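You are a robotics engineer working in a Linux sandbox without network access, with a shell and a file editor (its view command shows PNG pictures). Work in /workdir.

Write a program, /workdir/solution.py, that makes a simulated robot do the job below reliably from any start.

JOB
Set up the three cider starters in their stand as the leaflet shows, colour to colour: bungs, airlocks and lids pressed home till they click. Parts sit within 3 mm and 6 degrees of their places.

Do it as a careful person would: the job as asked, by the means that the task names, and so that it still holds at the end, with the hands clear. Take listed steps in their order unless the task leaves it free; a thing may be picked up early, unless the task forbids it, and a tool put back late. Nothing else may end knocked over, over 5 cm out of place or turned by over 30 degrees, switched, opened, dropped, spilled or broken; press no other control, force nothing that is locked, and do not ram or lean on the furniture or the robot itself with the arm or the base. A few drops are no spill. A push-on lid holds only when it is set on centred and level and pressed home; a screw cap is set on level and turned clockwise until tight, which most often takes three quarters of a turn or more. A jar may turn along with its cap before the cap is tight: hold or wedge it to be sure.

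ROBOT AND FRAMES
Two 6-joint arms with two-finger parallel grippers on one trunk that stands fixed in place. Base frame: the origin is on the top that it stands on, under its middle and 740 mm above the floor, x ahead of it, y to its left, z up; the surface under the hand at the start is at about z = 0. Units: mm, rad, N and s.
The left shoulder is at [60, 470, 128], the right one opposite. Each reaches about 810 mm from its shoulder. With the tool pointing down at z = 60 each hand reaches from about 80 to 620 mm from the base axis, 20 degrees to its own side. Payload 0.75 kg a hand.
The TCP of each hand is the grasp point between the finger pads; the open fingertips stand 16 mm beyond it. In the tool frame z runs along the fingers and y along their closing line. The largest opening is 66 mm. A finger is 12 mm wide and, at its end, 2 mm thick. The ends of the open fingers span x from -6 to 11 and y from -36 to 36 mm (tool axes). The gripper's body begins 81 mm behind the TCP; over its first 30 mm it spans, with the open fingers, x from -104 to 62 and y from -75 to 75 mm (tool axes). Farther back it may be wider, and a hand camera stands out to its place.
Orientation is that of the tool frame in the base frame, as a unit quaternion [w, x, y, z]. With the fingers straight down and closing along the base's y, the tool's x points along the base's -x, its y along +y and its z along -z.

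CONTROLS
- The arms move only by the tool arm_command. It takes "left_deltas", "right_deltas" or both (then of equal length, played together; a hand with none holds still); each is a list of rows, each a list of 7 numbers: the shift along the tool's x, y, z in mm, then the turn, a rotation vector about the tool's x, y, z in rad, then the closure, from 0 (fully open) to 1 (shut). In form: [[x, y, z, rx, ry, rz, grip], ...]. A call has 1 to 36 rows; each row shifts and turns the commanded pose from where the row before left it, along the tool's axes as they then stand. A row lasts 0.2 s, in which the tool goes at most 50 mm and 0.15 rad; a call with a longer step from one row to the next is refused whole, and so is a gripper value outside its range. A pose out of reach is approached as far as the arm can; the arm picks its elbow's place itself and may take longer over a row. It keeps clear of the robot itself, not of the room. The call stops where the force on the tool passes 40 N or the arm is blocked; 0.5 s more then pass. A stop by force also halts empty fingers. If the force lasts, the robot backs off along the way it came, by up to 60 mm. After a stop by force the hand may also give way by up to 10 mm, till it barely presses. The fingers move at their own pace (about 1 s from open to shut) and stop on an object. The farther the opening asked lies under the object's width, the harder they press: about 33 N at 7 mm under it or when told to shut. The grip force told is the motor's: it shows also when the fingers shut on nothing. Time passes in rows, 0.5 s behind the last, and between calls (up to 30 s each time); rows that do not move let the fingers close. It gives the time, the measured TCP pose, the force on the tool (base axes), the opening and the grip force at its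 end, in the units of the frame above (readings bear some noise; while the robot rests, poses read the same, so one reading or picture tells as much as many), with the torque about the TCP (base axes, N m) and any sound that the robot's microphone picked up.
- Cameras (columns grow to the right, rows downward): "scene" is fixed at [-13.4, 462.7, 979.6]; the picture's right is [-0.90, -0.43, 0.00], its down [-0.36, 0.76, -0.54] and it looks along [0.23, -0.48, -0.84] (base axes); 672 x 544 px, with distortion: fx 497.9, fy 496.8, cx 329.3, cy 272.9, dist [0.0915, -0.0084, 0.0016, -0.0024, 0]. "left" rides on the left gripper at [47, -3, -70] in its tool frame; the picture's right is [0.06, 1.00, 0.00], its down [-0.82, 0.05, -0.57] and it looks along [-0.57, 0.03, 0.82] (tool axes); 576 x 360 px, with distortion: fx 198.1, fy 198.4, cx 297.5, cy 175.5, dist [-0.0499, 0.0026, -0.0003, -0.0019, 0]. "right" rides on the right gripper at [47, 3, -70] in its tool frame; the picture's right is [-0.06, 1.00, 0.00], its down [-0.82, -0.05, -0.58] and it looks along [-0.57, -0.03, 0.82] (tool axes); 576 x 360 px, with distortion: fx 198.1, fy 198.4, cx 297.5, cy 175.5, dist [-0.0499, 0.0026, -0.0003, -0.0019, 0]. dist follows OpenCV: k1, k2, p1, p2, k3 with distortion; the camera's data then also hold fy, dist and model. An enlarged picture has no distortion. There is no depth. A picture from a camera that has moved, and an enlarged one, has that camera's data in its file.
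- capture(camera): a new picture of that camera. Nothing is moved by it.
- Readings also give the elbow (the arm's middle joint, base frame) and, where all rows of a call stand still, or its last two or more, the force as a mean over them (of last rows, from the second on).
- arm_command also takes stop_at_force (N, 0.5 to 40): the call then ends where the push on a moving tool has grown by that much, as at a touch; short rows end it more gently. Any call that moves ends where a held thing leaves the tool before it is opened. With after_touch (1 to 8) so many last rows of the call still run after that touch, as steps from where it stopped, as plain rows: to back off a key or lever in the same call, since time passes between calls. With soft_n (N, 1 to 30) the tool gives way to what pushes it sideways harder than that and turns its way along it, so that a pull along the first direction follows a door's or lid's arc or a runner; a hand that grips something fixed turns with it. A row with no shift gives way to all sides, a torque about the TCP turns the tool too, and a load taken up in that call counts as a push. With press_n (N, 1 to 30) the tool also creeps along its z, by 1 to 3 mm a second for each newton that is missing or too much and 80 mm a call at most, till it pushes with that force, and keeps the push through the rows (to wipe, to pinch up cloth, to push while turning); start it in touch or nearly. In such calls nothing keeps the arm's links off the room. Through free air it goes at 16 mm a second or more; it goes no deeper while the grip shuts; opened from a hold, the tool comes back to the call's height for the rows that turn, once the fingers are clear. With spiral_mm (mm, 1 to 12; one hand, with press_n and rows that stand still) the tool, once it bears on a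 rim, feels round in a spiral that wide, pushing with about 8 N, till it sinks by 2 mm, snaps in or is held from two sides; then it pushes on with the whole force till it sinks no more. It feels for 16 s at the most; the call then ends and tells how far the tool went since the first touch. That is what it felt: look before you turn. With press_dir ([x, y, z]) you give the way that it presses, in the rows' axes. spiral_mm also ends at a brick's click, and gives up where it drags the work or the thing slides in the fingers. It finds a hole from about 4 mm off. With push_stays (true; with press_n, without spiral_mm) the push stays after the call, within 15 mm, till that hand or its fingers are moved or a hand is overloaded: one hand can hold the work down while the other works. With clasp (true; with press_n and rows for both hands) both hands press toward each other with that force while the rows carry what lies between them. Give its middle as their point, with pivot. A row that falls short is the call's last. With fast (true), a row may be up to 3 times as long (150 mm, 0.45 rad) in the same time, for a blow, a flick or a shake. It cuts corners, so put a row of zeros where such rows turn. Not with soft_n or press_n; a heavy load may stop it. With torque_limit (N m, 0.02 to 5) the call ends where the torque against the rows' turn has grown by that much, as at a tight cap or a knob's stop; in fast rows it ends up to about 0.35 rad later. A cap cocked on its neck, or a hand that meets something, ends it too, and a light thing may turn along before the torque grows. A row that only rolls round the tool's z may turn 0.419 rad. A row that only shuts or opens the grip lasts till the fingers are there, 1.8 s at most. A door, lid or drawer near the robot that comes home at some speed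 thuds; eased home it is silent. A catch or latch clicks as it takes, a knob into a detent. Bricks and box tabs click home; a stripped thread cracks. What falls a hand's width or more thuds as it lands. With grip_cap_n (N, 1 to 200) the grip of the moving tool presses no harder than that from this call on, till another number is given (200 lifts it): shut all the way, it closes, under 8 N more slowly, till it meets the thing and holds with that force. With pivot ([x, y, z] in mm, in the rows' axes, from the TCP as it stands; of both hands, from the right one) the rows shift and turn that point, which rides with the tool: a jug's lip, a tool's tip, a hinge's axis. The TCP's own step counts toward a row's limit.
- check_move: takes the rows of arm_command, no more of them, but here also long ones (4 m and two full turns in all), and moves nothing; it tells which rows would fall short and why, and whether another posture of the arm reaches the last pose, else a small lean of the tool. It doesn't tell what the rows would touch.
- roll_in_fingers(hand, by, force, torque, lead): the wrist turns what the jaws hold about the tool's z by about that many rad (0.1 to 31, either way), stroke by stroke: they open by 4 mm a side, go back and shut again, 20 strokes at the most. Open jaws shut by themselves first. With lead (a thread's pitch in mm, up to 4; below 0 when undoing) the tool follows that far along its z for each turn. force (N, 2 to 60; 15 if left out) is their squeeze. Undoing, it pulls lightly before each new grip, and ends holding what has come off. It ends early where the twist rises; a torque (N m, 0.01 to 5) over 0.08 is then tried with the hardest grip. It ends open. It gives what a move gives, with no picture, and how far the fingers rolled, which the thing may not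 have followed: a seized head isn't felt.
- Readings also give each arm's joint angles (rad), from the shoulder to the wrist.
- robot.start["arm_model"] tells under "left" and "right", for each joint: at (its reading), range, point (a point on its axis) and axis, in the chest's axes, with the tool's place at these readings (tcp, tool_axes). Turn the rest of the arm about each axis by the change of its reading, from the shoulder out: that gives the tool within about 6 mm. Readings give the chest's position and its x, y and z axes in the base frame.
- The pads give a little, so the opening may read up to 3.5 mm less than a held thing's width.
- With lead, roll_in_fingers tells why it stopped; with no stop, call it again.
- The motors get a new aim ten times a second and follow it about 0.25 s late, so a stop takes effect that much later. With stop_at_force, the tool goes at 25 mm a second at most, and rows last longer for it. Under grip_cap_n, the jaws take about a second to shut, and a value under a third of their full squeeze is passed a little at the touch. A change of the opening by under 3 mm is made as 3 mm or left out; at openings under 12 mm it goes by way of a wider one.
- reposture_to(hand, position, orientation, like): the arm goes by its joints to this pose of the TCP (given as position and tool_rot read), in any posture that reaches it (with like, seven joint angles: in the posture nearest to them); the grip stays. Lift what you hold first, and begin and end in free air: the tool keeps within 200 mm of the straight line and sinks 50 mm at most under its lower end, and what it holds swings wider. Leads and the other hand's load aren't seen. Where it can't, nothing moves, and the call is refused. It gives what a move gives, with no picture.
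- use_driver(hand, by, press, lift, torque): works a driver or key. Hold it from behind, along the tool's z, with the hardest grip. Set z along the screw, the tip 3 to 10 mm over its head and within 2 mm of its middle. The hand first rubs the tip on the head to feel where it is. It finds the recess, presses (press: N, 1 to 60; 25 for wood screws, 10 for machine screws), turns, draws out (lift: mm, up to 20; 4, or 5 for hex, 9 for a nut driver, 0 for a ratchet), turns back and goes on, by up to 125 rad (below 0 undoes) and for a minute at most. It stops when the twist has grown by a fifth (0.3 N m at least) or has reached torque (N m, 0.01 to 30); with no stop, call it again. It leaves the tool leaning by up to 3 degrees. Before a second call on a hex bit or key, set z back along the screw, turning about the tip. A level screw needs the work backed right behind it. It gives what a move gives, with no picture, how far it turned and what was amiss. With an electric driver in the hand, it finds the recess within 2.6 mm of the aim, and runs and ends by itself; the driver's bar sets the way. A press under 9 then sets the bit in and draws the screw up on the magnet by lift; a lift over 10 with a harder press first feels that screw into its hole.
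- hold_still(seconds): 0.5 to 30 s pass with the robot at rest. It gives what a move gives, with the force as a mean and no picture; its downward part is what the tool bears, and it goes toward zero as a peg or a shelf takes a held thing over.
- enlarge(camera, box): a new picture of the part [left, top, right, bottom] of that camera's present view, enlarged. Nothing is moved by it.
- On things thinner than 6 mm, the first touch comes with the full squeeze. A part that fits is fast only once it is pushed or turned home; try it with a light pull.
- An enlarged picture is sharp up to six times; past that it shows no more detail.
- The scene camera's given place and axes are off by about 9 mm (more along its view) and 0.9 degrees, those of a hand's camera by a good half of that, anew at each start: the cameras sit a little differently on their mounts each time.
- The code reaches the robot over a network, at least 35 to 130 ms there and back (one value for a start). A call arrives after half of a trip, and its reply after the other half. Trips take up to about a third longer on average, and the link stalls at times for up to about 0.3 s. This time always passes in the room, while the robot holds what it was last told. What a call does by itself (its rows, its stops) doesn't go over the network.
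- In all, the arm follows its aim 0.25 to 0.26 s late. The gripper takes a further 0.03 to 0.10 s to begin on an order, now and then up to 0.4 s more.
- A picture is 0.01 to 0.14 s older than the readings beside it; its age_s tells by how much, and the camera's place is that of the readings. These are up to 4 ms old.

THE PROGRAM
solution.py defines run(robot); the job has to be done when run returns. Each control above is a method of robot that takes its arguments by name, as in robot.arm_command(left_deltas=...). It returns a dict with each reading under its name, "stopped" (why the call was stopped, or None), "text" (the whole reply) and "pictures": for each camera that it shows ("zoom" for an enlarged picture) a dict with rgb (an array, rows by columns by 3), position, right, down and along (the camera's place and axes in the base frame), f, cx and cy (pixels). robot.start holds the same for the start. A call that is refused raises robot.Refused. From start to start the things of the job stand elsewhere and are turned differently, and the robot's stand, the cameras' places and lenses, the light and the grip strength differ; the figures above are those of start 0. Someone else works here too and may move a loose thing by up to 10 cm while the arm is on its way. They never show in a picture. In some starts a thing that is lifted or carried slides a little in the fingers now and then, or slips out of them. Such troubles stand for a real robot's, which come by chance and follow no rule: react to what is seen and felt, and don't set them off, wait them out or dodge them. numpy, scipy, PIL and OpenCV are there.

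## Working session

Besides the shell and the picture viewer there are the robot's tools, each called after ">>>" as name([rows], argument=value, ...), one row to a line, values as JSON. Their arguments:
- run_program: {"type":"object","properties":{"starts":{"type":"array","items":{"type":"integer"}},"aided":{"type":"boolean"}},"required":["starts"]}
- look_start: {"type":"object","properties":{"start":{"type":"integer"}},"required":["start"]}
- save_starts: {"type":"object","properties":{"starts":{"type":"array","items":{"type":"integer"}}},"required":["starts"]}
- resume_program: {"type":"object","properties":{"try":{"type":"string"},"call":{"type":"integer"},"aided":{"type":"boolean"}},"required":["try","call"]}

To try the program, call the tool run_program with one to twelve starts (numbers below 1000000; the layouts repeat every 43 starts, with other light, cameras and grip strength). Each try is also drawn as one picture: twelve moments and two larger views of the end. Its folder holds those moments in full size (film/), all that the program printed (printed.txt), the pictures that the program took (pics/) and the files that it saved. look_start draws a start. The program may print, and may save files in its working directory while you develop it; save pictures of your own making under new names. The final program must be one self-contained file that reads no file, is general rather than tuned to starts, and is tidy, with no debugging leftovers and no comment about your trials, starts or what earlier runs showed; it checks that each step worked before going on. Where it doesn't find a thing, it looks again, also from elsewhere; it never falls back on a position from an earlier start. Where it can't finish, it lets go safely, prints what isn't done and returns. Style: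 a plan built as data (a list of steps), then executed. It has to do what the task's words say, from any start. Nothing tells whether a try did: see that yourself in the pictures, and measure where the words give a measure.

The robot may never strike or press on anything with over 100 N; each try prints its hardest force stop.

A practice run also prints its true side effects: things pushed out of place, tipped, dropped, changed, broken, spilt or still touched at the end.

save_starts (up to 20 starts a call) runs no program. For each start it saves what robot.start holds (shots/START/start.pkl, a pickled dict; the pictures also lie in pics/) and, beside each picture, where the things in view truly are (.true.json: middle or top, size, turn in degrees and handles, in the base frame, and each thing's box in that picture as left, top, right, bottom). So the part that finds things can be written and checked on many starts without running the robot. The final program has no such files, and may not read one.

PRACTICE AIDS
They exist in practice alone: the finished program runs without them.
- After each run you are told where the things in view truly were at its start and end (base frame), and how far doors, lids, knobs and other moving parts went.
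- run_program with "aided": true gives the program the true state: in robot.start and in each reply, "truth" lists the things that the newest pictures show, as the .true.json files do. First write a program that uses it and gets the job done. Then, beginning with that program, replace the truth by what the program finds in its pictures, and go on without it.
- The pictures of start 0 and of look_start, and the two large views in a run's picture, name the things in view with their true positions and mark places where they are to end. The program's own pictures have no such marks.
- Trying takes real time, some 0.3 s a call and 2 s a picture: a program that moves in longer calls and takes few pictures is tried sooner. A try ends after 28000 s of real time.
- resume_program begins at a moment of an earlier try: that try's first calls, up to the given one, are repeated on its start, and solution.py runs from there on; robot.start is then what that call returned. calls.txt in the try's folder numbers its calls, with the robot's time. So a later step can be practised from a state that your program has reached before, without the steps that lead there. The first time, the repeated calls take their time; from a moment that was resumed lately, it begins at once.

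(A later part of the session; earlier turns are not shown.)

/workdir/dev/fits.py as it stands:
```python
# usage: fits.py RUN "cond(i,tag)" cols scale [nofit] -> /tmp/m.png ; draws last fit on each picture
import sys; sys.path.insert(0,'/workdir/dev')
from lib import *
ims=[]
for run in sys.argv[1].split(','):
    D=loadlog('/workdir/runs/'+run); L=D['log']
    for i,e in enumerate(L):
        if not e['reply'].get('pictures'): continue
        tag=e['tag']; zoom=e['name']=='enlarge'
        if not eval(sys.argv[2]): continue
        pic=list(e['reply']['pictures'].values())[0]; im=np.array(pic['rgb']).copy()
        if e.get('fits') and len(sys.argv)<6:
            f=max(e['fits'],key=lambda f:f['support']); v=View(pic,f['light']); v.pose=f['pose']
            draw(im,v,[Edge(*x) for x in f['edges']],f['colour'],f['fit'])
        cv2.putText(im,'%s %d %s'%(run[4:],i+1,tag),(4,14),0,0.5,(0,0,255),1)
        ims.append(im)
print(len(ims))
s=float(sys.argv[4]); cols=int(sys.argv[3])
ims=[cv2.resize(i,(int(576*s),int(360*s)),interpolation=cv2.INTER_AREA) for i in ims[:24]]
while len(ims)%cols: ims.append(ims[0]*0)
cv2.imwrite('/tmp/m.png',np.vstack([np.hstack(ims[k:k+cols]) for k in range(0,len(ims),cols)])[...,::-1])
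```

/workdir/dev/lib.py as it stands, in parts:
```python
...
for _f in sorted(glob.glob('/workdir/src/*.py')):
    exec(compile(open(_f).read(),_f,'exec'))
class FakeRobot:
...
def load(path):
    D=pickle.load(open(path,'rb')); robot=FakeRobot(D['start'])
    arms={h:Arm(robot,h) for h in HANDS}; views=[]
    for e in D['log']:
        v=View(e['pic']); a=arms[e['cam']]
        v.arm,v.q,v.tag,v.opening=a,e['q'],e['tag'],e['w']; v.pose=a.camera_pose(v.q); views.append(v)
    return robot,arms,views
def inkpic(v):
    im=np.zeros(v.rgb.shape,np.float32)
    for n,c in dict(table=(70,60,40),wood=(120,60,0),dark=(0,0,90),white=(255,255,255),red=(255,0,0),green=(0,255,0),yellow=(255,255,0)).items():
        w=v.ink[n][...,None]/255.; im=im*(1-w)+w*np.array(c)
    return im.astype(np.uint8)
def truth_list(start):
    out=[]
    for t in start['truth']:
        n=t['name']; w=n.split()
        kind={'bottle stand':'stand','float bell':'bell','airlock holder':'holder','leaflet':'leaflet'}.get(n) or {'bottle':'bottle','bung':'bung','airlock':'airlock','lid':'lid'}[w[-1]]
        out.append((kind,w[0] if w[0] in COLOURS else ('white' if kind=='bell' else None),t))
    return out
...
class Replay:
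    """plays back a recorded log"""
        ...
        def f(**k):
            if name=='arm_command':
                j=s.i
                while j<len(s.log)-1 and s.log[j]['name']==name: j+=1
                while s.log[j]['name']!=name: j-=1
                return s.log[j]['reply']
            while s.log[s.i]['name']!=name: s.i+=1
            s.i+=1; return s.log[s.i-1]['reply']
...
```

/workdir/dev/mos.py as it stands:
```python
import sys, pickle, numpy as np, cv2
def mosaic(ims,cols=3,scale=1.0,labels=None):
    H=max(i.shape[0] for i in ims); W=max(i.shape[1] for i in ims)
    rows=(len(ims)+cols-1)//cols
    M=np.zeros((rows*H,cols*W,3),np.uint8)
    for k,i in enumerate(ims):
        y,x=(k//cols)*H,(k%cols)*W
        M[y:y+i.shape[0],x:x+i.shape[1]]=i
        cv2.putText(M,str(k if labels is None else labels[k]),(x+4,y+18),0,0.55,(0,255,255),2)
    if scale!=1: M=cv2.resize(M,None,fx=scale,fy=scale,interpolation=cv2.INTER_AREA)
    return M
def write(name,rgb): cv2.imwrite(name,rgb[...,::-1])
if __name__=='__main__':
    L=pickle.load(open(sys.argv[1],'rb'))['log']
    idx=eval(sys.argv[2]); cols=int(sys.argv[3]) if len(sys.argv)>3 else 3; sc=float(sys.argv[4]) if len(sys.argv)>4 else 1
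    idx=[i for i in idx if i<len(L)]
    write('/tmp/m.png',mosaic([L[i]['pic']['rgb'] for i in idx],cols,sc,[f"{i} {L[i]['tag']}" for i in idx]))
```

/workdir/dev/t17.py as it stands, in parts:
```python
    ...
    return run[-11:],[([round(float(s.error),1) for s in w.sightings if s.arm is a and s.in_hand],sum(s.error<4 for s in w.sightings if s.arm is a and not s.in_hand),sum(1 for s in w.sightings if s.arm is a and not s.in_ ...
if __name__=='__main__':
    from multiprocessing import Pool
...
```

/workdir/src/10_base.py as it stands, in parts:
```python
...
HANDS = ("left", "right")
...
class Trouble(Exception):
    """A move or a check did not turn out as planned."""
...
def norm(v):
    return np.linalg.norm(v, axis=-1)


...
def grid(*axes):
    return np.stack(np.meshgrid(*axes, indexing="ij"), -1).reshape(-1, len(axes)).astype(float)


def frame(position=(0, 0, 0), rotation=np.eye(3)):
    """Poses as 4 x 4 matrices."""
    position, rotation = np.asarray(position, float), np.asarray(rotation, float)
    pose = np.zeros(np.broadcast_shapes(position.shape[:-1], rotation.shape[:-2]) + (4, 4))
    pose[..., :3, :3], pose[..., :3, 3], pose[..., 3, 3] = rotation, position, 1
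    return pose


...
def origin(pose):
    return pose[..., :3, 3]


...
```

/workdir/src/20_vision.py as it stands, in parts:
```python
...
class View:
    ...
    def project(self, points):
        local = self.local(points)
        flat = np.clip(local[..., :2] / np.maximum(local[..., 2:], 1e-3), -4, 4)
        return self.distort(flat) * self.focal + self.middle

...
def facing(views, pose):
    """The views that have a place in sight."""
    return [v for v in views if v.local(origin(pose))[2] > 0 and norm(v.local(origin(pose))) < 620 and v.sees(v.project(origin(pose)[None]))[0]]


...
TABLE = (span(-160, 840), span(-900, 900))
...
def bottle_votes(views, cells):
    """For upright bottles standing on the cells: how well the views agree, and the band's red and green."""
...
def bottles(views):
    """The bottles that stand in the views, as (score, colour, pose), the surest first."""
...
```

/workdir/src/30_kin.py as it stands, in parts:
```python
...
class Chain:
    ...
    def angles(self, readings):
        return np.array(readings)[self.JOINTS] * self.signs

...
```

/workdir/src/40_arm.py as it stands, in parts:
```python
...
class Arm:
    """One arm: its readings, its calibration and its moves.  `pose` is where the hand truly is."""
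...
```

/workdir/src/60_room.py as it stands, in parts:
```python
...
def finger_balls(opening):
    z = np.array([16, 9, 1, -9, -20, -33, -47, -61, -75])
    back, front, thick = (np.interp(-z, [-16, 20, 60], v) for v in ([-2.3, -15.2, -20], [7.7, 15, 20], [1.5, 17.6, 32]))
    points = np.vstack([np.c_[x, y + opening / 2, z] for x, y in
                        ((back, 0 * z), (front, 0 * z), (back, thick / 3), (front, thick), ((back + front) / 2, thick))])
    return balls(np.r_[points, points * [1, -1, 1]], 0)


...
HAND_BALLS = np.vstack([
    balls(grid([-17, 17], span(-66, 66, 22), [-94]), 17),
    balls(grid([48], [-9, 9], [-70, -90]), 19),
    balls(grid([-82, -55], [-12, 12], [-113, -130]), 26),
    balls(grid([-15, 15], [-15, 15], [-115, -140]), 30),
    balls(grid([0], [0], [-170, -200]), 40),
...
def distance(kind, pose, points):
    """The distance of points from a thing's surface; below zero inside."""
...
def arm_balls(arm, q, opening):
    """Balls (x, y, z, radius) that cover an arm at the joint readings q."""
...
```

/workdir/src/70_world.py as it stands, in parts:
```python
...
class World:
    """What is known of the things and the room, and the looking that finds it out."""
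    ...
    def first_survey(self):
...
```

```bash
cd /workdir && export OMP_NUM_THREADS=1 OPENBLAS_NUM_THREADS=1 && cat > /tmp/a.py <<'EOF'
exec(open('/workdir/dev/lib.py').read())
for run,ids in (('021_start3',(237,251)),('021_start8',(757,767))):
    L=pickle.load(open('/workdir/runs/%s/log.pkl'%run,'rb'))['log']
    for i in ids:
        e=L[i-1]; print(run,i,[ (k,v) for k,v in e['reply'].items() if 'reach' in k],e['reply']['left_position'],e['reply']['left_joint angles']); print(np.round(e['args']['left_deltas'],2)[:, :6].sum(0),len(e['args']['left_deltas']))
        print([l for l in e['reply']['text'].split('\n') if 'reach' in l])
print(pickle.load(open('/workdir/shots/0/start.pkl','rb'))['arm_model']['left']['range'])
EOF
python3 /tmp/a.py; sed -n 1,14p runs/021_start8/trace.txt | cut -c1-200;  sed -n 212,224p runs/021_start14/trace.txt | cut -c1-200; sed -n 244,256p runs/021_start16/trace.txt | cut -c1-200; sed -n 1,12p runs/021_start15/trace.txt | cut -c1-200
```

```text
021_start3 237 [('left hand out of reach, approached as far as the arm can', "row 1 (row 1: the arm would meet the robot's body; short by 3.0 mm and 0.0 rad)")] [95.0, 331.7, 50.2] [1.19, -0.391, 0.0, 2.616, 0.106, 1.108, 0.445]
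[-2.75 -0.02 19.73 -0.01  0.02  0.  ] 2
["left hand out of reach, approached as far as the arm can: row 1 (row 1: the arm would meet the robot's body; short by 3.0 mm and 0.0 rad)"]
021_start3 251 [('left hand out of reach, approached as far as the arm can', "row 1 (row 1: the arm would meet the robot's body; short by 7.0 mm and 0.0 rad)")] [90.1, 331.1, 55.8] [1.503, -0.4, 0.0, 2.602, -0.113, 1.143, -0.447]
[-4.76 -1.03 17.42  0.    0.    0.01] 2
["left hand out of reach, approached as far as the arm can: row 1 (row 1: the arm would meet the robot's body; short by 7.0 mm and 0.0 rad)"]
021_start8 757 [('left hand out of reach, approached as far as the arm can', "row 1 (row 1: the arm would meet the robot's body; short by 5.0 mm and 0.0 rad)")] [73.8, 45.9, 59.3] [1.403, 0.483, 0.0, 1.503, 0.293, 1.405, -2.328]
[ 7.31  1.56 23.85  0.    0.   -0.02] 2
["left hand out of reach, approached as far as the arm can: row 1 (row 1: the arm would meet the robot's body; short by 5.0 mm and 0.0 rad)"]
021_start8 767 [('left hand out of reach, approached as far as the arm can', "row 2 (row 2: the arm would meet the robot's body; short by 5.0 mm and 0.0 rad)")] [66.0, 46.9, 65.5] [1.571, 0.103, 0.0, 2.101, -0.066, 0.466, 0.051]
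[21.68  1.72 38.92  0.    0.03  0.  ] 3
["left hand out of reach, approached as far as the arm can: row 2 (row 2: the arm would meet the robot's body; short by 5.0 mm and 0.0 rad)"]
[[-3.05433, 3.05433], [-1.81514, 1.22173], [0.0, 0.0], [0.03491, 3.10669], [-3.05433, 3.05433], [-1.8326, 2.19911], [-3.05433, 3.05433]]
  68 t  92 PICK yellow bottle yellow True
  71 t 128   at left [274. 313. 173.] q [-0.53 -0.04  1.87 -0.16  1.67  2.66] miss [ 0.7  0.6 -4. ]
  73 t 128   see_part yellow bottle sup 0.82/0.82 moved [-0.3 -0.5  0.6] est-true [-0.2  0.1  0.6] tilt 0/0 true [277. 311.  61.]
  75 t 130     descend 28 miss [ 0.3 -0.1  0.2] [-0.5 -0.3  0.1]
  77 t 131   see_part yellow bottle sup 0.74/0.74 moved [0.  0.3 0.1] est-true [-0.1  0.4  0.8] tilt 0/0 true [277. 311.  61.]
  79 t 133     descend 0 miss [-0.2 -0.6 -0.3] [-0.1 -0.1 -0.1]
  82 t 137     !! left stopped in row 4 (left hand): the held thing left the tool; the commanded pose is now the measured one None F [0.8, -0.8, 0.7] w 0.0
  82 t 137 RECOVER stopped in row 4 (left hand): the held thing left the tool
  88 t 143 SEARCH yellow bottle
  90 t 149   at left [279. 243. 216.] q [-0.93  0.19  1.46  0.18  1.97  0.4 ] miss [-0.1 -0.8 -0.1]
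  92 t 149   spot yellow bottle sup 0.62/0.62 lost
  94 t 152   at left [279. 311. 223.] q [-0.62  0.11  1.58 -0.05  2.06  0.14] miss [ 1.1 -0.1 -0.3]
  96 t 152   spot yellow bottle sup 0.80/0.80 lost
  98 t 156   at left [305. 236. 243.] q [-0.6   0.26  1.32 -0.36  2.06 -0.27] miss [-0.1  2.   1.3]
 484 t 598     sink 1.0 push 10 off [-2.6 -2.4 -0.4] [ 1.5  2.1 -1.4] Fz 19.3 snap
 489 t 603   see_starter red airlock sup 0.82/0.82 moved [0.5 0.7 0.4] est-true [1.5 1.1 1.6] tilt 0/0 true [ 384. -146.  157.]
 489 t 603 PICK bell yellow True
 492 t 611   at right [ 522. -178.   94.] q [ 0.39  0.45  1.53  0.71  0.83 -1.31] miss [ 2.4 -1.8 -2.2]
 494 t 611   see_part bell sup 0.00/0.00 moved [0. 0. 0.] est-true [38.8 64.8 -0. ] tilt 0/0 true [ 479. -234.   17.]
 494 t 611 RECOVER the bell is not where it was
 496 t 613 SEARCH bell
 498 t 618   at right [ 400. -264.  255.] q [ 0.63 -0.01  1.52 -0.15  1.44  0.9 ] miss [-1.1  0.8 -0.2]
 500 t 618   spot bell sup 0.59/0.93 est-true [ 1.4  0.1 -0. ] tilt 0/0 true [ 479. -234.   17.]
 500 t 618 PICK bell yellow True
 503 t 627   at right [ 488. -242.   94.] q [ 0.27  0.74  1.03  0.57  1.76 -2.19] miss [ 0.9 -2.3 -1.9]
 505 t 627   see_part bell sup 0.96/0.96 moved [-2.2  0.6 -0.7] est-true [-0.8  0.7 -0.7] tilt 0/0 true [ 479. -234.   17.]
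 507 t 629     descend 28 miss [ 0.4  0.3 -0.1] [ 0.   0.1 -0.1]
 538 t 580 PICK bell red True
 541 t 587   at left [ 329. -134.   94.] q [-1.15  0.74  1.02 -0.05  0.73  0.1 ] miss [-1.8  0.7 -2. ]
 543 t 587   see_part bell sup 0.94/0.94 moved [ 0.9 -1.1  0.5] est-true [ 0.3 -1.1  0.5] tilt 0/0 true [ 332. -139.   17.]
 547 t 590     descend 28 miss [-0.4 -0.6  1.4] [-0.4 -0.3 -0.3]
 549 t 591   see_part bell sup 0.06/0.06 moved [0. 0. 0.] est-true [-23.7  69.9   0.5] tilt 0/0 true [ 356. -210.   17.]
 549 t 591 RECOVER the bell is not where it was
 551 t 592 SEARCH bell
 554 t 602   at right [ 404. -207.  259.] q [0.36 0.37 1.11 0.69 1.88 1.15] miss [ 4.1  0.3 -7. ]
 556 t 602   spot bell sup 0.96/0.96 est-true [0.1 0.6 0. ] tilt 0/0 true [ 356. -210.   17.]
 556 t 602 PICK bell red True
 559 t 609   at right [ 359. -203.   98.] q [ 0.86  0.6   1.26 -0.27  1.88  2.64] miss [0.  1.8 1.8]
 561 t 609   see_part bell sup 1.00/1.00 moved [-0.9 -1.5 -0.3] est-true [-0.8 -0.9 -0.3] tilt 0/0 true [ 356. -210.   17.]
 563 t 611     descend 28 miss [-0.5  0.1 -1. ] [-0.2 -0.1  0.1]
  68 t  87 SEARCH green bottle
  70 t 112   at right [ 317. -107.  265.] q [0.69 0.06 1.56 0.65 1.26 1.61] miss [-0.6  0.3 -4.4]
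  72 t 112   spot green bottle sup 0.62/0.62 lost
  74 t 118   at right [  -6. -169.  229.] q [ 1.67 -0.25  1.86  0.16  1.4   0.89] miss [ 0.7 -0.3  4.5]
  75 t 118   spot green bottle sup -1.00/-1.00 lost
  78 t 125   at left [378. 208. 254.] q [-0.71  0.13  1.33  0.03  1.57 -0.67] miss [-1.5 -1.5 -4.3]
  80 t 125   spot green bottle sup 0.79/0.79 est-true [-0.6  0.6  0. ] tilt 0/0 true [350. 325.  61.]
  80 t 125 SEARCH red bottle
  83 t 132   at right [ 197. -188.  246.] q [ 0.83 -0.24  1.86  0.46  1.45  1.15] miss [3.2 0.1 2.4]
  85 t 132   spot red bottle sup 0.38/0.38 lost
  87 t 139   at right [ 348. -355.  248.] q [ 0.61 -0.03  1.6  -0.39  1.8  -1.36] miss [-2.1 -0.8 -2.8]
  88 t 139   spot red bottle sup -1.00/-1.00 lost
```

```bash
cd /workdir && export OMP_NUM_THREADS=1 OPENBLAS_NUM_THREADS=1 && cat > dev/t20.py <<'EOF'
exec(open('/workdir/dev/lib.py').read())
rows=[]
for run in sorted(glob.glob('/workdir/runs/02[01]_start*')):
    D=pickle.load(open(run+'/log.pkl','rb')); L=D['log']
    for p in D['start']['pictures'].values():
        if 'jpg' in p: p['rgb']=cv2.imdecode(p['jpg'],1)
    arms={h:Arm(FakeRobot(D['start']),h) for h in HANDS}
    for i,e in enumerate(L):
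        if e['name']!='arm_command': continue
        h='left' if 'left_deltas' in e['args'] else 'right'; a=arms[h]
        a.q=a.chain.angles(e['reply'][h+'_joint angles']); 
        pts,r=arm_balls(a,a.q,e['reply'][h+'_gripper_width'])
        bl=any('reach' in k for k in e['reply'])
        for kind,pose in (('mast',frame()),('base',frame(a.chain.shoulder*[1,1,0]))):
            d=distance(kind,pose,pts)-r; k=np.argmin(d)
            if d[k]<22 or bl and d[k]<60:
                loc=pts[k]-origin(pose); rows.append((kind,round(d[k],1),bl,run[-11:],i+1,'ball',k-90,'r',r[k],'at',loc.round(0),'rad',round(norm(loc[:2])-r[k]),'w',e['reply'][h+'_gripper_width'],'q',a.q.round(2)))
last=None
for r in sorted(rows,key=lambda r:r[:2]):
    if r[2] or (r[3],r[4]//12)!=last: print(*r)
    last=(r[3],r[4]//12)
print(len(finger_balls(0)),HAND_BALLS[:,3])
EOF
python3 dev/t20.py | cut -c1-170 | head -70
```

```text
base -10.3 False /020_start0 727 ball 20 r 26.0 at [ 30. 101. 180.] rad 80 w 57.0 q [ 0.92 -0.37  2.58  0.03  1.12 -2.55]
base -10.1 True /020_start0 725 ball 20 r 26.0 at [ 30. 102. 180.] rad 80 w 57.0 q [ 0.91 -0.37  2.58  0.03  1.12 -2.55]
base -3.3 False /020_start1 544 ball 7 r 17.0 at [102.  16. 145.] rad 87 w 49.6 q [-0.04 -0.23  2.59  0.51  1.24  0.64]
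base -3.1 False /020_start0 721 ball 20 r 26.0 at [ 32. 104. 198.] rad 83 w 57.0 q [ 0.9  -0.41  2.54  0.02  1.2  -2.53]
base -3.1 False /020_start1 566 ball 7 r 17.0 at [103.  15. 147.] rad 87 w 49.6 q [-0.04 -0.24  2.59  0.51  1.25  0.65]
base -2.9 False 020_start13 233 ball 14 r 19.0 at [102. -30. 138.] rad 87 w 49.2 q [-0.23 -0.39  2.59  0.02  1.19  0.01]
base -2.7 True /020_start1 542 ball 7 r 17.0 at [103.  16. 145.] rad 87 w 49.6 q [-0.04 -0.23  2.59  0.51  1.24  0.64]
base -2.7 False 020_start13 232 ball 14 r 19.0 at [102. -29. 138.] rad 87 w 49.2 q [-0.23 -0.39  2.59  0.02  1.19  0.01]
base -2.6 True /020_start1 564 ball 7 r 17.0 at [103.  15. 148.] rad 87 w 49.6 q [-0.04 -0.24  2.58  0.51  1.25  0.65]
base -2.5 False 020_start13 231 ball 14 r 19.0 at [102. -29. 139.] rad 87 w 49.2 q [-0.22 -0.4   2.58  0.02  1.19  0.01]
base -2.1 False /020_start1 539 ball 7 r 17.0 at [104.  16. 160.] rad 88 w 49.6 q [-0.04 -0.28  2.56  0.5   1.3   0.68]
base -2.1 False 020_start13 243 ball 14 r 19.0 at [103. -30. 166.] rad 88 w 30.3 q [-0.22 -0.46  2.52  0.02  1.32  0.01]
base -2.0 False 020_start13 227 ball 14 r 19.0 at [103. -29. 168.] rad 88 w 49.2 q [-0.24 -0.47  2.52  0.02  1.32  0.04]
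base -1.9 True /020_start1 553 ball 7 r 17.0 at [104.  16. 142.] rad 88 w 49.6 q [-0.04 -0.23  2.59 -2.63 -1.21 -2.5 ]
base -1.8 False 020_start13 242 ball 14 r 19.0 at [103. -30. 166.] rad 88 w 30.3 q [-0.22 -0.46  2.52  0.02  1.31  0.01]
base -1.7 False 020_start13 238 ball 14 r 19.0 at [103. -30. 110.] rad 88 w 49.2 q [-0.23 -0.3   2.64  0.02  1.05  0.  ]
base -1.5 False /020_start1 561 ball 7 r 17.0 at [105.  14. 161.] rad 88 w 49.6 q [-0.05 -0.28  2.56  0.5   1.31  0.68]
base -1.4 False 020_start13 236 ball 14 r 19.0 at [104. -29. 124.] rad 89 w 49.2 q [-0.22 -0.35  2.61  0.02  1.12  0.01]
base -1.2 False /020_start1 538 ball 7 r 17.0 at [105.  16. 161.] rad 89 w 49.6 q [-0.04 -0.28  2.56  0.5   1.3   0.68]
base -1.1 False 020_start13 237 ball 14 r 19.0 at [103. -31. 110.] rad 89 w 49.2 q [-0.24 -0.3   2.63  0.02  1.04 -0.  ]
base -1.1 False 020_start13 240 ball 14 r 19.0 at [104. -29. 112.] rad 89 w 30.7 q [-0.22 -0.3   2.63  0.02  1.06  0.01]
base -0.9 False /020_start1 560 ball 7 r 17.0 at [105.  14. 161.] rad 89 w 49.6 q [-0.05 -0.28  2.56  0.49  1.31  0.68]
base -0.8 False /020_start1 545 ball 7 r 17.0 at [100.  15. 197.] rad 84 w 49.6 q [-0.05 -0.38  2.5   0.49  1.46  0.76]
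base -0.7 False /020_start1 556 ball 7 r 17.0 at [103.  16. 193.] rad 87 w 49.6 q [-0.05 -0.37  2.5  -2.66 -1.43 -2.38]
base -0.5 False /020_start0 730 ball 16 r 19.0 at [ 58.  92. 141.] rad 90 w 57.0 q [ 1.06 -0.53  2.62 -0.11  1.09  0.03]
base -0.5 False 020_start13 241 ball 14 r 19.0 at [105. -29. 112.] rad 90 w 30.3 q [-0.22 -0.3   2.63  0.02  1.06  0.01]
base -0.4 False /020_start1 550 ball 7 r 17.0 at [105.  17. 159.] rad 90 w 49.6 q [-0.04 -0.28  2.56 -2.64 -1.28 -2.45]
base -0.2 False /020_start0 729 ball 16 r 19.0 at [ 58.  92. 141.] rad 90 w 57.0 q [ 1.06 -0.53  2.62 -0.11  1.09  0.02]
base -0.2 False /020_start1 546 ball 7 r 17.0 at [100.  15. 197.] rad 84 w 49.6 q [-0.05 -0.38  2.5   0.49  1.46  0.76]
base -0.2 False /020_start1 557 ball 7 r 17.0 at [103.  16. 193.] rad 88 w 49.6 q [-0.05 -0.37  2.5  -2.66 -1.43 -2.38]
base -0.1 False /020_start1 547 ball 7 r 17.0 at [100.  15. 198.] rad 84 w 49.6 q [-0.05 -0.39  2.5   0.49  1.46  0.76]
base 0.5 False /020_start0 742 ball 16 r 19.0 at [ 58.  93. 140.] rad 90 w 40.0 q [ 1.07 -0.53  2.62 -0.12  1.08  0.04]
base 0.7 False /021_start3 268 ball 16 r 19.0 at [  29. -106.  161.] rad 91 w 30.0 q [-1.33 -0.45  2.53 -0.02  1.28 -0.09]
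base 1.1 False /020_start0 739 ball 17 r 19.0 at [ 57.  94. 107.] rad 91 w 40.0 q [ 1.06 -0.36  2.72 -0.13  0.8   0.03]
base 1.5 False /021_start3 261 ball 16 r 19.0 at [  31. -106.  137.] rad 92 w 48.6 q [-1.32 -0.39  2.58 -0.02  1.16 -0.08]
base 1.6 False /020_start1 567 ball 7 r 17.0 at [102.  15. 199.] rad 86 w 49.6 q [-0.05 -0.38  2.5   0.48  1.47  0.76]
base 1.7 False /021_start3 266 ball 16 r 19.0 at [  30. -107.  107.] rad 92 w 30.4 q [-1.32 -0.29  2.63 -0.02  1.02 -0.09]
base 1.8 False /020_start0 738 ball 17 r 19.0 at [ 56.  95. 109.] rad 92 w 57.0 q [ 1.06 -0.36  2.72 -0.13  0.81  0.04]
base 1.8 False /021_start3 262 ball 16 r 19.0 at [  31. -106.  136.] rad 92 w 48.6 q [-1.32 -0.38  2.58 -0.02  1.16 -0.08]
base 2.0 False /020_start0 733 ball 16 r 19.0 at [ 59.  94. 118.] rad 92 w 57.0 q [ 1.07 -0.46  2.66 -0.13  0.97  0.04]
base 2.0 False /021_start3 264 ball 16 r 19.0 at [  29. -107.  118.] rad 92 w 48.6 q [-1.32 -0.32  2.61 -0.01  1.07 -0.1 ]
base 2.3 False /020_start1 568 ball 7 r 17.0 at [102.  14. 199.] rad 86 w 49.6 q [-0.05 -0.38  2.49  0.48  1.47  0.76]
base 2.4 False /020_start0 734 ball 16 r 19.0 at [ 59.  95. 116.] rad 92 w 57.0 q [ 1.07 -0.45  2.66 -0.13  0.96  0.04]
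base 2.4 False /021_start3 265 ball 16 r 19.0 at [  29. -108.  108.] rad 92 w 48.6 q [-1.32 -0.29  2.63 -0.02  1.03 -0.1 ]
base 2.9 False /020_start1 569 ball 7 r 17.0 at [102.  14. 200.] rad 86 w 49.6 q [-0.05 -0.38  2.49  0.48  1.47  0.76]
base 3.0 False /021_start3 227 ball 16 r 19.0 at [  15. -111.  163.] rad 93 w 48.6 q [-1.18 -0.48  2.55 -0.1   1.26 -0.46]
base 3.1 False /021_start3 258 ball 16 r 19.0 at [  30. -108.  163.] rad 93 w 48.6 q [-1.32 -0.44  2.52 -0.02  1.29 -0.09]
base 3.3 True /021_start3 237 ball 16 r 19.0 at [  15. -111.  129.] rad 93 w 48.6 q [-1.19 -0.39  2.62 -0.11  1.11 -0.44]
base 3.6 False /021_start3 240 ball 16 r 19.0 at [  13. -112.  180.] rad 94 w 48.6 q [-1.2  -0.5   2.5  -0.1   1.35 -0.48]
base 3.6 True /021_start3 251 ball 14 r 19.0 at [  35. -107.  135.] rad 94 w 48.6 q [-1.5  -0.4   2.6   0.11  1.14  0.45]
base 3.6 False /021_start3 257 ball 16 r 19.0 at [  30. -108.  163.] rad 94 w 48.6 q [-1.32 -0.44  2.52 -0.01  1.29 -0.09]
base 3.7 False /021_start3 226 ball 16 r 19.0 at [  16. -112.  163.] rad 94 w 48.6 q [-1.18 -0.48  2.54 -0.1   1.27 -0.46]
base 3.7 False /021_start3 234 ball 16 r 19.0 at [  15. -112.  135.] rad 94 w 48.6 q [-1.2  -0.4   2.6  -0.1   1.14 -0.46]
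base 3.7 False /021_start3 252 ball 14 r 19.0 at [  35. -107.  134.] rad 94 w 48.6 q [-1.5  -0.4   2.6   0.11  1.14  0.45]
base 3.9 False /021_start3 230 ball 16 r 19.0 at [  13. -112.  136.] rad 94 w 48.6 q [-1.21 -0.41  2.6  -0.1   1.14 -0.46]
base 4.0 False /021_start3 242 ball 16 r 19.0 at [  14. -112.  180.] rad 94 w 48.6 q [-1.2  -0.51  2.5  -0.1   1.35 -0.48]
base 5.2 False /021_start3 233 ball 16 r 19.0 at [  15. -113.  136.] rad 95 w 48.6 q [-1.2  -0.4   2.6  -0.1   1.14 -0.46]
base 5.3 False /021_start3 253 ball 14 r 19.0 at [  35. -109.  186.] rad 95 w 48.6 q [-1.51 -0.5   2.48  0.11  1.38  0.47]
base 6.1 False /021_start3 244 ball 14 r 19.0 at [  37. -109.  162.] rad 96 w 48.6 q [-1.49 -0.46  2.54  0.11  1.26  0.47]
base 6.1 False /021_start3 256 ball 14 r 19.0 at [  35. -110.  187.] rad 96 w 48.6 q [-1.51 -0.5   2.48  0.11  1.38  0.47]
base 6.4 False /021_start3 243 ball 14 r 19.0 at [  36. -109.  162.] rad 96 w 48.6 q [-1.49 -0.46  2.54  0.1   1.26  0.47]
base 6.5 False /021_start3 232 ball 16 r 19.0 at [  16. -114.  136.] rad 97 w 48.6 q [-1.19 -0.4   2.59 -0.1   1.14 -0.46]
base 9.5 False 021_start12 266 ball 18 r 26.0 at [  22. -124.  187.] rad 99 w 48.9 q [-0.9  -0.39  2.57 -0.16  1.09  2.46]
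base 11.2 False 021_start14 239 ball 20 r 26.0 at [  78. -100.  171.] rad 101 w 49.5 q [-1.31 -0.15  2.55  0.25  1.15 -2.71]
base 11.2 False 021_start14 240 ball 20 r 26.0 at [  79. -100.  170.] rad 101 w 30.5 q [-1.31 -0.15  2.55  0.25  1.14 -2.71]
base 11.3 False 021_start12 271 ball 18 r 26.0 at [  23. -125.  157.] rad 101 w 48.9 q [-0.9  -0.29  2.62 -0.18  0.95  2.48]
base 11.6 False 021_start14 238 ball 20 r 26.0 at [  79. -101.  182.] rad 102 w 49.5 q [-1.31 -0.19  2.53  0.25  1.2  -2.7 ]
base 12.0 False 021_start12 269 ball 18 r 26.0 at [  23. -126.  168.] rad 102 w 48.9 q [-0.9  -0.32  2.6  -0.17  1.01  2.47]
base 12.4 False 021_start14 236 ball 20 r 26.0 at [ 78. -98. 199.] rad 100 w 49.5 q [-1.32 -0.25  2.51  0.24  1.27 -2.67]
base 13.1 False /020_start1 574 ball 7 r 17.0 at [103.  61. 163.] rad 103 w 49.6 q [ 0.38 -0.24  2.51  0.16  1.19  1.29]Traceback (most recent call last):
  File "/workdir/dev/t20.py", line 20, in <module>
    if r[2] or (r[3],r[4]//12)!=last: print(*r)
                                      ~~~~~^^^^
BrokenPipeError: [Errno 32] Broken pipe
```

```bash
cd /workdir && export OMP_NUM_THREADS=1 OPENBLAS_NUM_THREADS=1 && python3 dev/t20.py > /tmp/t20.txt; grep mast /tmp/t20.txt | cut -c1-170 | head -24; tail -2 /tmp/t20.txt; sed -n 8,24p runs/021_start8/trace.txt | cut -c1-150; python3 dev/fits.py 021_start8 "i in (91,92,95,96,99,100)" 3 0.8
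```

```text
mast -9.4 False /021_start8 777 ball 20 r 26.0 at [ 47.  27. 181.] rad 29 w 57.1 q [-1.38  0.27  1.92 -0.5   0.83  1.55]
mast -8.1 False /021_start8 783 ball 20 r 26.0 at [ 48.  29. 163.] rad 30 w 57.1 q [-1.38  0.3   1.94 -0.52  0.78  1.59]
mast -8.0 False /021_start8 763 ball 18 r 26.0 at [ 49.  27. 218.] rad 30 w 57.1 q [-1.57  0.07  2.08  0.06  0.52 -0.05]
mast -7.9 False /021_start8 769 ball 18 r 26.0 at [ 51.  24. 247.] rad 30 w 57.1 q [-1.57  0.03  2.02  0.07  0.64 -0.05]
mast -7.8 False /021_start8 764 ball 18 r 26.0 at [ 49.  27. 217.] rad 30 w 57.1 q [-1.57  0.07  2.09  0.06  0.51 -0.05]
mast -7.8 False /021_start8 768 ball 18 r 26.0 at [ 50.  25. 203.] rad 30 w 57.1 q [-1.57  0.1   2.1   0.07  0.46 -0.05]
mast -7.7 True /021_start8 767 ball 18 r 26.0 at [ 50.  26. 203.] rad 30 w 57.1 q [-1.57  0.1   2.1   0.07  0.47 -0.05]
mast -7.5 False /021_start8 785 ball 20 r 26.0 at [ 48.  29. 150.] rad 30 w 57.1 q [-1.37  0.33  1.95 -0.55  0.76  1.63]
mast -6.8 False /021_start8 774 ball 20 r 26.0 at [ 50.  28. 207.] rad 31 w 57.1 q [-1.37  0.22  1.89 -0.46  0.91  1.5 ]
mast -5.9 False /021_start8 781 ball 20 r 26.0 at [ 51.  28. 180.] rad 32 w 57.1 q [-1.37  0.27  1.92 -0.5   0.83  1.56]
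mast -1.6 False /021_start8 762 ball 20 r 26.0 at [ 37.  51. 241.] rad 36 w 57.1 q [-1.4   0.44  1.42 -0.3   1.54  2.28]
mast 0.2 True /021_start8 757 ball -69 r 0.0 at [52. 21. 72.] rad 56 w 57.1 q [-1.4   0.48  1.5  -0.29  1.4   2.33]
mast 0.8 False /021_start8 754 ball -69 r 0.0 at [52. 22. 78.] rad 57 w 57.1 q [-1.4   0.47  1.5  -0.29  1.42  2.33]
mast 3.2 False /020_start1 905 ball 7 r 17.0 at [ 53. -39.  98.] rad 49 w 39.8 q [-1.47  0.69  1.26  0.04  1.02  0.13]
mast 5.3 False 021_start16 649 ball 7 r 17.0 at [ 42. -43. 134.] rad 43 w 57.2 q [-1.5   0.77  1.01 -0.11  1.2   0.65]
mast 6.3 False 021_start16 645 ball 7 r 17.0 at [ 42. -44. 159.] rad 44 w 57.2 q [-1.5   0.75  0.95 -0.1   1.27  0.64]
mast 6.4 False 021_start16 654 ball 7 r 17.0 at [ 45. -42. 104.] rad 44 w 40.3 q [-1.49  0.8   1.05 -0.13  1.13  0.7 ]
mast 6.8 False /021_start3 439 ball 6 r 17.0 at [ 47.  40. 177.] rad 45 w 50.0 q [ 1.44  0.6   1.21  0.21  1.13 -0.73]
mast 7.0 False 021_start16 644 ball 7 r 17.0 at [ 43. -44. 158.] rad 45 w 57.2 q [-1.5   0.75  0.96 -0.1   1.27  0.64]
mast 7.0 False /021_start3 432 ball 6 r 17.0 at [ 47.  40. 136.] rad 45 w 32.0 q [ 1.44  0.64  1.28  0.22  1.01 -0.75]
mast 7.2 False 021_start16 651 ball 7 r 17.0 at [ 45. -43. 116.] rad 45 w 57.2 q [-1.5   0.79  1.02 -0.12  1.16  0.69]
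mast 7.2 False /021_start3 431 ball 6 r 17.0 at [ 47.  41. 154.] rad 45 w 32.0 q [ 1.44  0.62  1.26  0.22  1.06 -0.74]
mast 7.2 False /021_start3 433 ball 6 r 17.0 at [ 47.  41. 128.] rad 45 w 32.0 q [ 1.44  0.65  1.29  0.22  1.   -0.75]
mast 8.2 False 021_start16 656 ball 7 r 17.0 at [ 46. -44. 155.] rad 46 w 40.3 q [-1.49  0.76  0.94 -0.11  1.28  0.68]
mast 22.0 False 021_start15 808 ball 41 r 50.0 at [110.  -4. 267.] rad 60 w 57.4 q [-1.47  0.67  1.13 -0.13  0.9   0.29]
90 [17. 17. 17. 17. 17. 17. 17. 17. 17. 17. 17. 17. 17. 17. 19. 19. 19. 19. 26. 26. 26. 26. 26. 26. 26. 26. 30. 30. 30. 30. 30. 30. 30. 30. 40. 40.]
  82 t 137 RECOVER stopped in row 4 (left hand): the held thing left the tool
  88 t 143 SEARCH yellow bottle
  90 t 149   at left [279. 243. 216.] q [-0.93  0.19  1.46  0.18  1.97  0.4 ] miss [-0.1 -0.8 -0.1]
  92 t 149   spot yellow bottle sup 0.62/0.62 lost
  94 t 152   at left [279. 311. 223.] q [-0.62  0.11  1.58 -0.05  2.06  0.14] miss [ 1.1 -0.1 -0.3]
  96 t 152   spot yellow bottle sup 0.80/0.80 lost
  98 t 156   at left [305. 236. 243.] q [-0.6   0.26  1.32 -0.36  2.06 -0.27] miss [-0.1  2.   1.3]
 100 t 156   spot yellow bottle sup 0.76/0.76 lost
 102 t 164   at left [316. 267. 238.] q [-0.79 -0.35  1.94  0.17  1.14 -2.9 ] miss [-2.4 -0.2  2.2]
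 104 t 164   spot yellow bottle sup 0.68/0.68 lost
 107 t 175   at left [290. 469. 271.] q [ 0.26 -0.43  1.89 -0.31  1.68  1.76] miss [-0.   0.5 -1.6]
 110 t 175   spot yellow bottle sup 0.62/0.62 lost
 112 t 183   at left [249. 325. 236.] q [-0.26 -0.41  2.05 -0.49  1.57 -0.99] miss [-1.2 -1.2 -0.3]
 114 t 183   spot yellow bottle sup 0.78/0.78 lost
 116 t 191   at left [275. 356. 252.] q [-0.73 -0.32  1.85  0.28  1.69  0.95] miss [ 0.2 -1.  -0.3]
 118 t 191   spot yellow bottle sup 0.74/0.74 lost
 120 t 199   at left [284. 358. 274.] q [-0.94 -0.41  1.93  0.59  1.62 -1.87] miss [-1.1  0.6  1.5]
3
```

View /tmp/m.png

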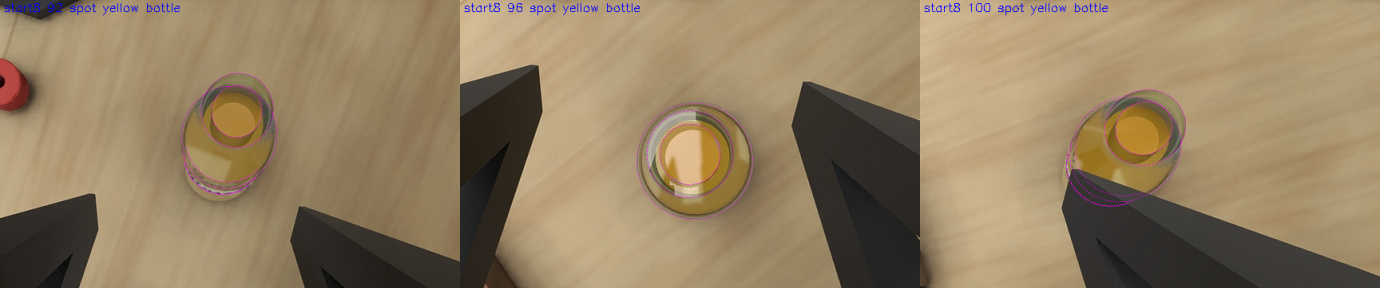

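```bash
cd /workdir && sed -n 24,40p runs/021_start8/trace.txt | cut -c1-150; cat dev/fits.py
```

```text
 120 t 199   at left [284. 358. 274.] q [-0.94 -0.41  1.93  0.59  1.62 -1.87] miss [-1.1  0.6  1.5]
 121 t 199   spot yellow bottle sup -1.00/-1.00 lost
 123 t 205   at left [263. 393. 248.] q [-0.67 -0.31  1.88  0.33  1.82  0.51] miss [ 0.7 -0.9 -1.4]
 125 t 205   spot yellow bottle sup 0.71/0.71 lost
 127 t 213   at left [163. 139. 271.] q [-1.4  -0.04  1.49  0.21  1.64  2.46] miss [-2.1  1.7 -1.3]
 129 t 213   spot yellow bottle sup 0.66/0.66 est-true [-2.2  1.4  0. ] tilt 0/0 true [276. 311.  61.]
 129 t 213 PICK yellow bottle yellow True
 132 t 223   at left [272. 313. 180.] q [-0.67 -0.59  2.33  0.03  0.92  0.04] miss [0.7 0.1 2.6]
 134 t 223   see_part yellow bottle sup 0.81/0.81 moved [ 1.5 -0.7  0.9] est-true [-0.7  0.6  0.9] tilt 0/0 true [276. 311.  61.]
 136 t 225     descend 28 miss [-0.3  0.3 -1.4] [ 0.3  0.3 -0. ]
 138 t 226   see_part yellow bottle sup 0.83/0.83 moved [-0.2 -0.3 -0. ] est-true [-0.9  0.3  0.9] tilt 0/0 true [276. 311.  61.]
 140 t 228     descend 0 miss [-0.   0.4  0.3] [ 0.  -0.2 -0.1]
 145 t 232   see_held yellow bottle sup 0.74/0.74 w 32.8 dG [-0.5 -0.5  0.1] [ 0. -0. -0.] est-true [-0.2  0.3  0.9] tilt 0/0 true [274. 311. 112.]
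 145 t 232 PUT yellow bottle yellow True left lean 25 25
 147 t 239   at left [264. -80. 177.] q [-1.24  0.55  1.    0.02  1.13  0.1 ] miss [ 2.9  0.3 -3.4]
 149 t 239   see_held yellow bottle sup 0.80/0.80 w 32.8 dG [0.4 0.2 0.1] [-0.  1.  0.] est-true [ 0.3 -0.1 -0.9] tilt 1/1 true [261. -79. 118.]
 152 t 243   at left [174.  11. 200.] q [-1.38  0.13  1.57  0.08  0.99 -0.05] miss [0.7 1.1 2.4]
# usage: fits.py RUN "cond(i,tag)" cols scale [nofit] -> /tmp/m.png ; draws last fit on each picture
import sys; sys.path.insert(0,'/workdir/dev')
from lib import *
ims=[]
for run in sys.argv[1].split(','):
    D=loadlog('/workdir/runs/'+run); L=D['log']
    for i,e in enumerate(L):
        if not e['reply'].get('pictures'): continue
        tag=e['tag']; zoom=e['name']=='enlarge'
        if not eval(sys.argv[2]): continue
        pic=list(e['reply']['pictures'].values())[0]; im=np.array(pic['rgb']).copy()
        if e.get('fits') and len(sys.argv)<6:
            f=max(e['fits'],key=lambda f:f['support']); v=View(pic,f['light']); v.pose=f['pose']
            draw(im,v,[Edge(*x) for x in f['edges']],f['colour'],f['fit'])
        cv2.putText(im,'%s %d %s'%(run[4:],i+1,tag),(4,14),0,0.5,(0,0,255),1)
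        ims.append(im)
print(len(ims))
s=float(sys.argv[4]); cols=int(sys.argv[3])
ims=[cv2.resize(i,(int(576*s),int(360*s)),interpolation=cv2.INTER_AREA) for i in ims[:24]]
while len(ims)%cols: ims.append(ims[0]*0)
cv2.imwrite('/tmp/m.png',np.vstack([np.hstack(ims[k:k+cols]) for k in range(0,len(ims),cols)])[...,::-1])
```

```bash
cd /workdir && export OMP_NUM_THREADS=1 OPENBLAS_NUM_THREADS=1 && cat > dev/t21.py <<'EOF'
exec(open('/workdir/dev/lib.py').read().replace("exec(compile(open(_f).read(),_f,'exec'))","exec(compile(open(_f).read().replace('if f[0] > 0.58','if f[0] > 0'),_f,'exec'))"))
def one(run):
    R=Replay(run); w=World(R); out=[]
    def fb(views):
        T=[(c,np.array(t['centre'])) for k,c,t in truth_list(dict(truth=list({x['name']:x for e in R.log[:R.i] for x in e['reply'].get('truth') or []}.values()))) if k=='bottle']
        cells=grid(*TABLE,[0]); votes,_=bottle_votes(views,cells)
        for s,c,p in bottles(views):
            d,tc=min((norm((origin(p)-x)[:2]),cc) for cc,x in T); v=votes[norm(cells-origin(p)*[1,1,0])<14].max()
            out.append('%s%.2f(%.2f)'%(('OK ' if tc==c else 'WRONG ') if d<15 else 'x ',s,v)+(c[0] if d<15 else ''))
        if len(sys.argv)>2:
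            ims=[]
            for c,x in T:
                for v in facing(views,frame(x))[:7]:
                    px=v.project(x[None])[0].astype(int); cut=lambda im:cv2.resize(cv2.getRectSubPix(im,(90,90),tuple(map(float,px))),(180,180)); ims.append(np.vstack([cut(v.rgb),cut(inkpic(v))]))
                while len(ims)%7: ims.append(ims[0]*0)
            cv2.imwrite('/tmp/m.png',np.vstack([np.hstack(ims[k:k+7]) for k in range(0,len(ims),7)])[...,::-1])
        raise Trouble()
    w.find_bottles=fb
    with suppress(Trouble): w.first_survey()
    return run[-11:]+' '+'  '.join(out)
if __name__=='__main__':
    from multiprocessing import Pool
    with Pool(2) as p:
        for r in p.imap(one,sorted(glob.glob('/workdir/runs/%s'%sys.argv[1]))): print(r,flush=True)
EOF
python3 dev/t21.py "021_start*"; python3 dev/t21.py 021_start15 pic
```

```text
021_start11 OK 0.87(0.18)r  OK 0.85(0.34)g  OK 0.73(0.26)y  x 0.50(0.13)  x 0.38(0.08)  x 0.34(0.10)  x 0.33(0.10)  x 0.30(0.07)  x 0.29(0.05)  x 0.25(0.07)
021_start12 OK 0.84(0.24)g  OK 0.84(0.18)y  OK 0.76(0.17)r  x 0.52(0.11)  x 0.43(0.05)  x 0.39(0.11)  x 0.39(0.12)  x 0.39(0.03)  x 0.38(0.09)  x 0.38(0.11)
021_start14 OK 0.91(0.31)g  OK 0.79(0.12)y  OK 0.78(0.14)r  x 0.52(0.15)  x 0.39(0.07)  x 0.37(0.09)  x 0.35(0.07)  x 0.33(0.06)  x 0.33(0.09)  x 0.30(0.07)
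021_start15 OK 0.97(0.33)y  x 0.53(0.10)  x 0.43(0.09)  x 0.39(0.06)  x 0.39(0.08)  x 0.38(0.12)  x 0.37(0.07)  x 0.35(0.06)  x 0.35(0.06)  x 0.30(0.07)
021_start16 OK 0.88(0.43)y  OK 0.83(0.16)g  OK 0.81(0.20)r  x 0.55(0.12)  x 0.52(0.14)  x 0.48(0.14)  x 0.39(0.09)  x 0.38(0.13)  x 0.37(0.08)  x 0.37(0.07)
021_start17 OK 0.88(0.22)y  OK 0.83(0.17)g  OK 0.74(0.09)r  x 0.43(0.08)  x 0.41(0.09)  x 0.36(0.07)  x 0.35(0.08)  x 0.29(0.07)  x 0.29(0.07)  x 0.29(0.07)
021_start18 OK 0.91(0.23)g  OK 0.83(0.42)y  OK 0.72(0.09)r  x 0.45(0.09)  x 0.42(0.12)  x 0.40(0.10)  x 0.38(0.05)  x 0.38(0.11)  x 0.33(0.06)  x 0.28(0.07)
021_start19 OK 0.82(0.16)y  OK 0.80(0.16)g  OK 0.69(0.08)r  x 0.63(0.28)  x 0.46(0.08)  x 0.43(0.06)  x 0.37(0.06)  x 0.36(0.07)  x 0.33(0.07)  x 0.30(0.06)
/021_start2 OK 0.82(0.17)g  OK 0.80(0.27)y  OK 0.75(0.16)r  x 0.51(0.11)  x 0.49(0.09)  x 0.48(0.07)  x 0.47(0.09)  x 0.39(0.00)  x 0.34(0.08)  x 0.22(0.06)
/021_start3 OK 0.89(0.29)y  OK 0.79(0.25)g  OK 0.79(0.23)r  x 0.50(0.11)  x 0.48(0.08)  x 0.41(0.05)  x 0.39(0.07)  x 0.38(0.06)  x 0.36(0.05)  x 0.35(0.02)
/021_start6 OK 0.85(0.18)g  OK 0.84(0.18)y  OK 0.77(0.17)r  x 0.69(0.14)  x 0.51(0.09)  x 0.40(0.11)  x 0.37(0.07)  x 0.34(0.07)  x 0.34(0.05)  x 0.34(0.11)
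/021_start8 OK 0.89(0.20)r  OK 0.88(0.33)y  OK 0.87(0.25)g  x 0.55(0.12)  x 0.38(0.06)  x 0.37(0.06)  x 0.37(0.06)  x 0.30(0.00)  x 0.29(0.07)  x 0.24(0.07)
021_start15 OK 0.97(0.33)y  x 0.53(0.10)  x 0.43(0.09)  x 0.39(0.06)  x 0.39(0.08)  x 0.38(0.12)  x 0.37(0.07)  x 0.35(0.06)  x 0.35(0.06)  x 0.30(0.07)
```

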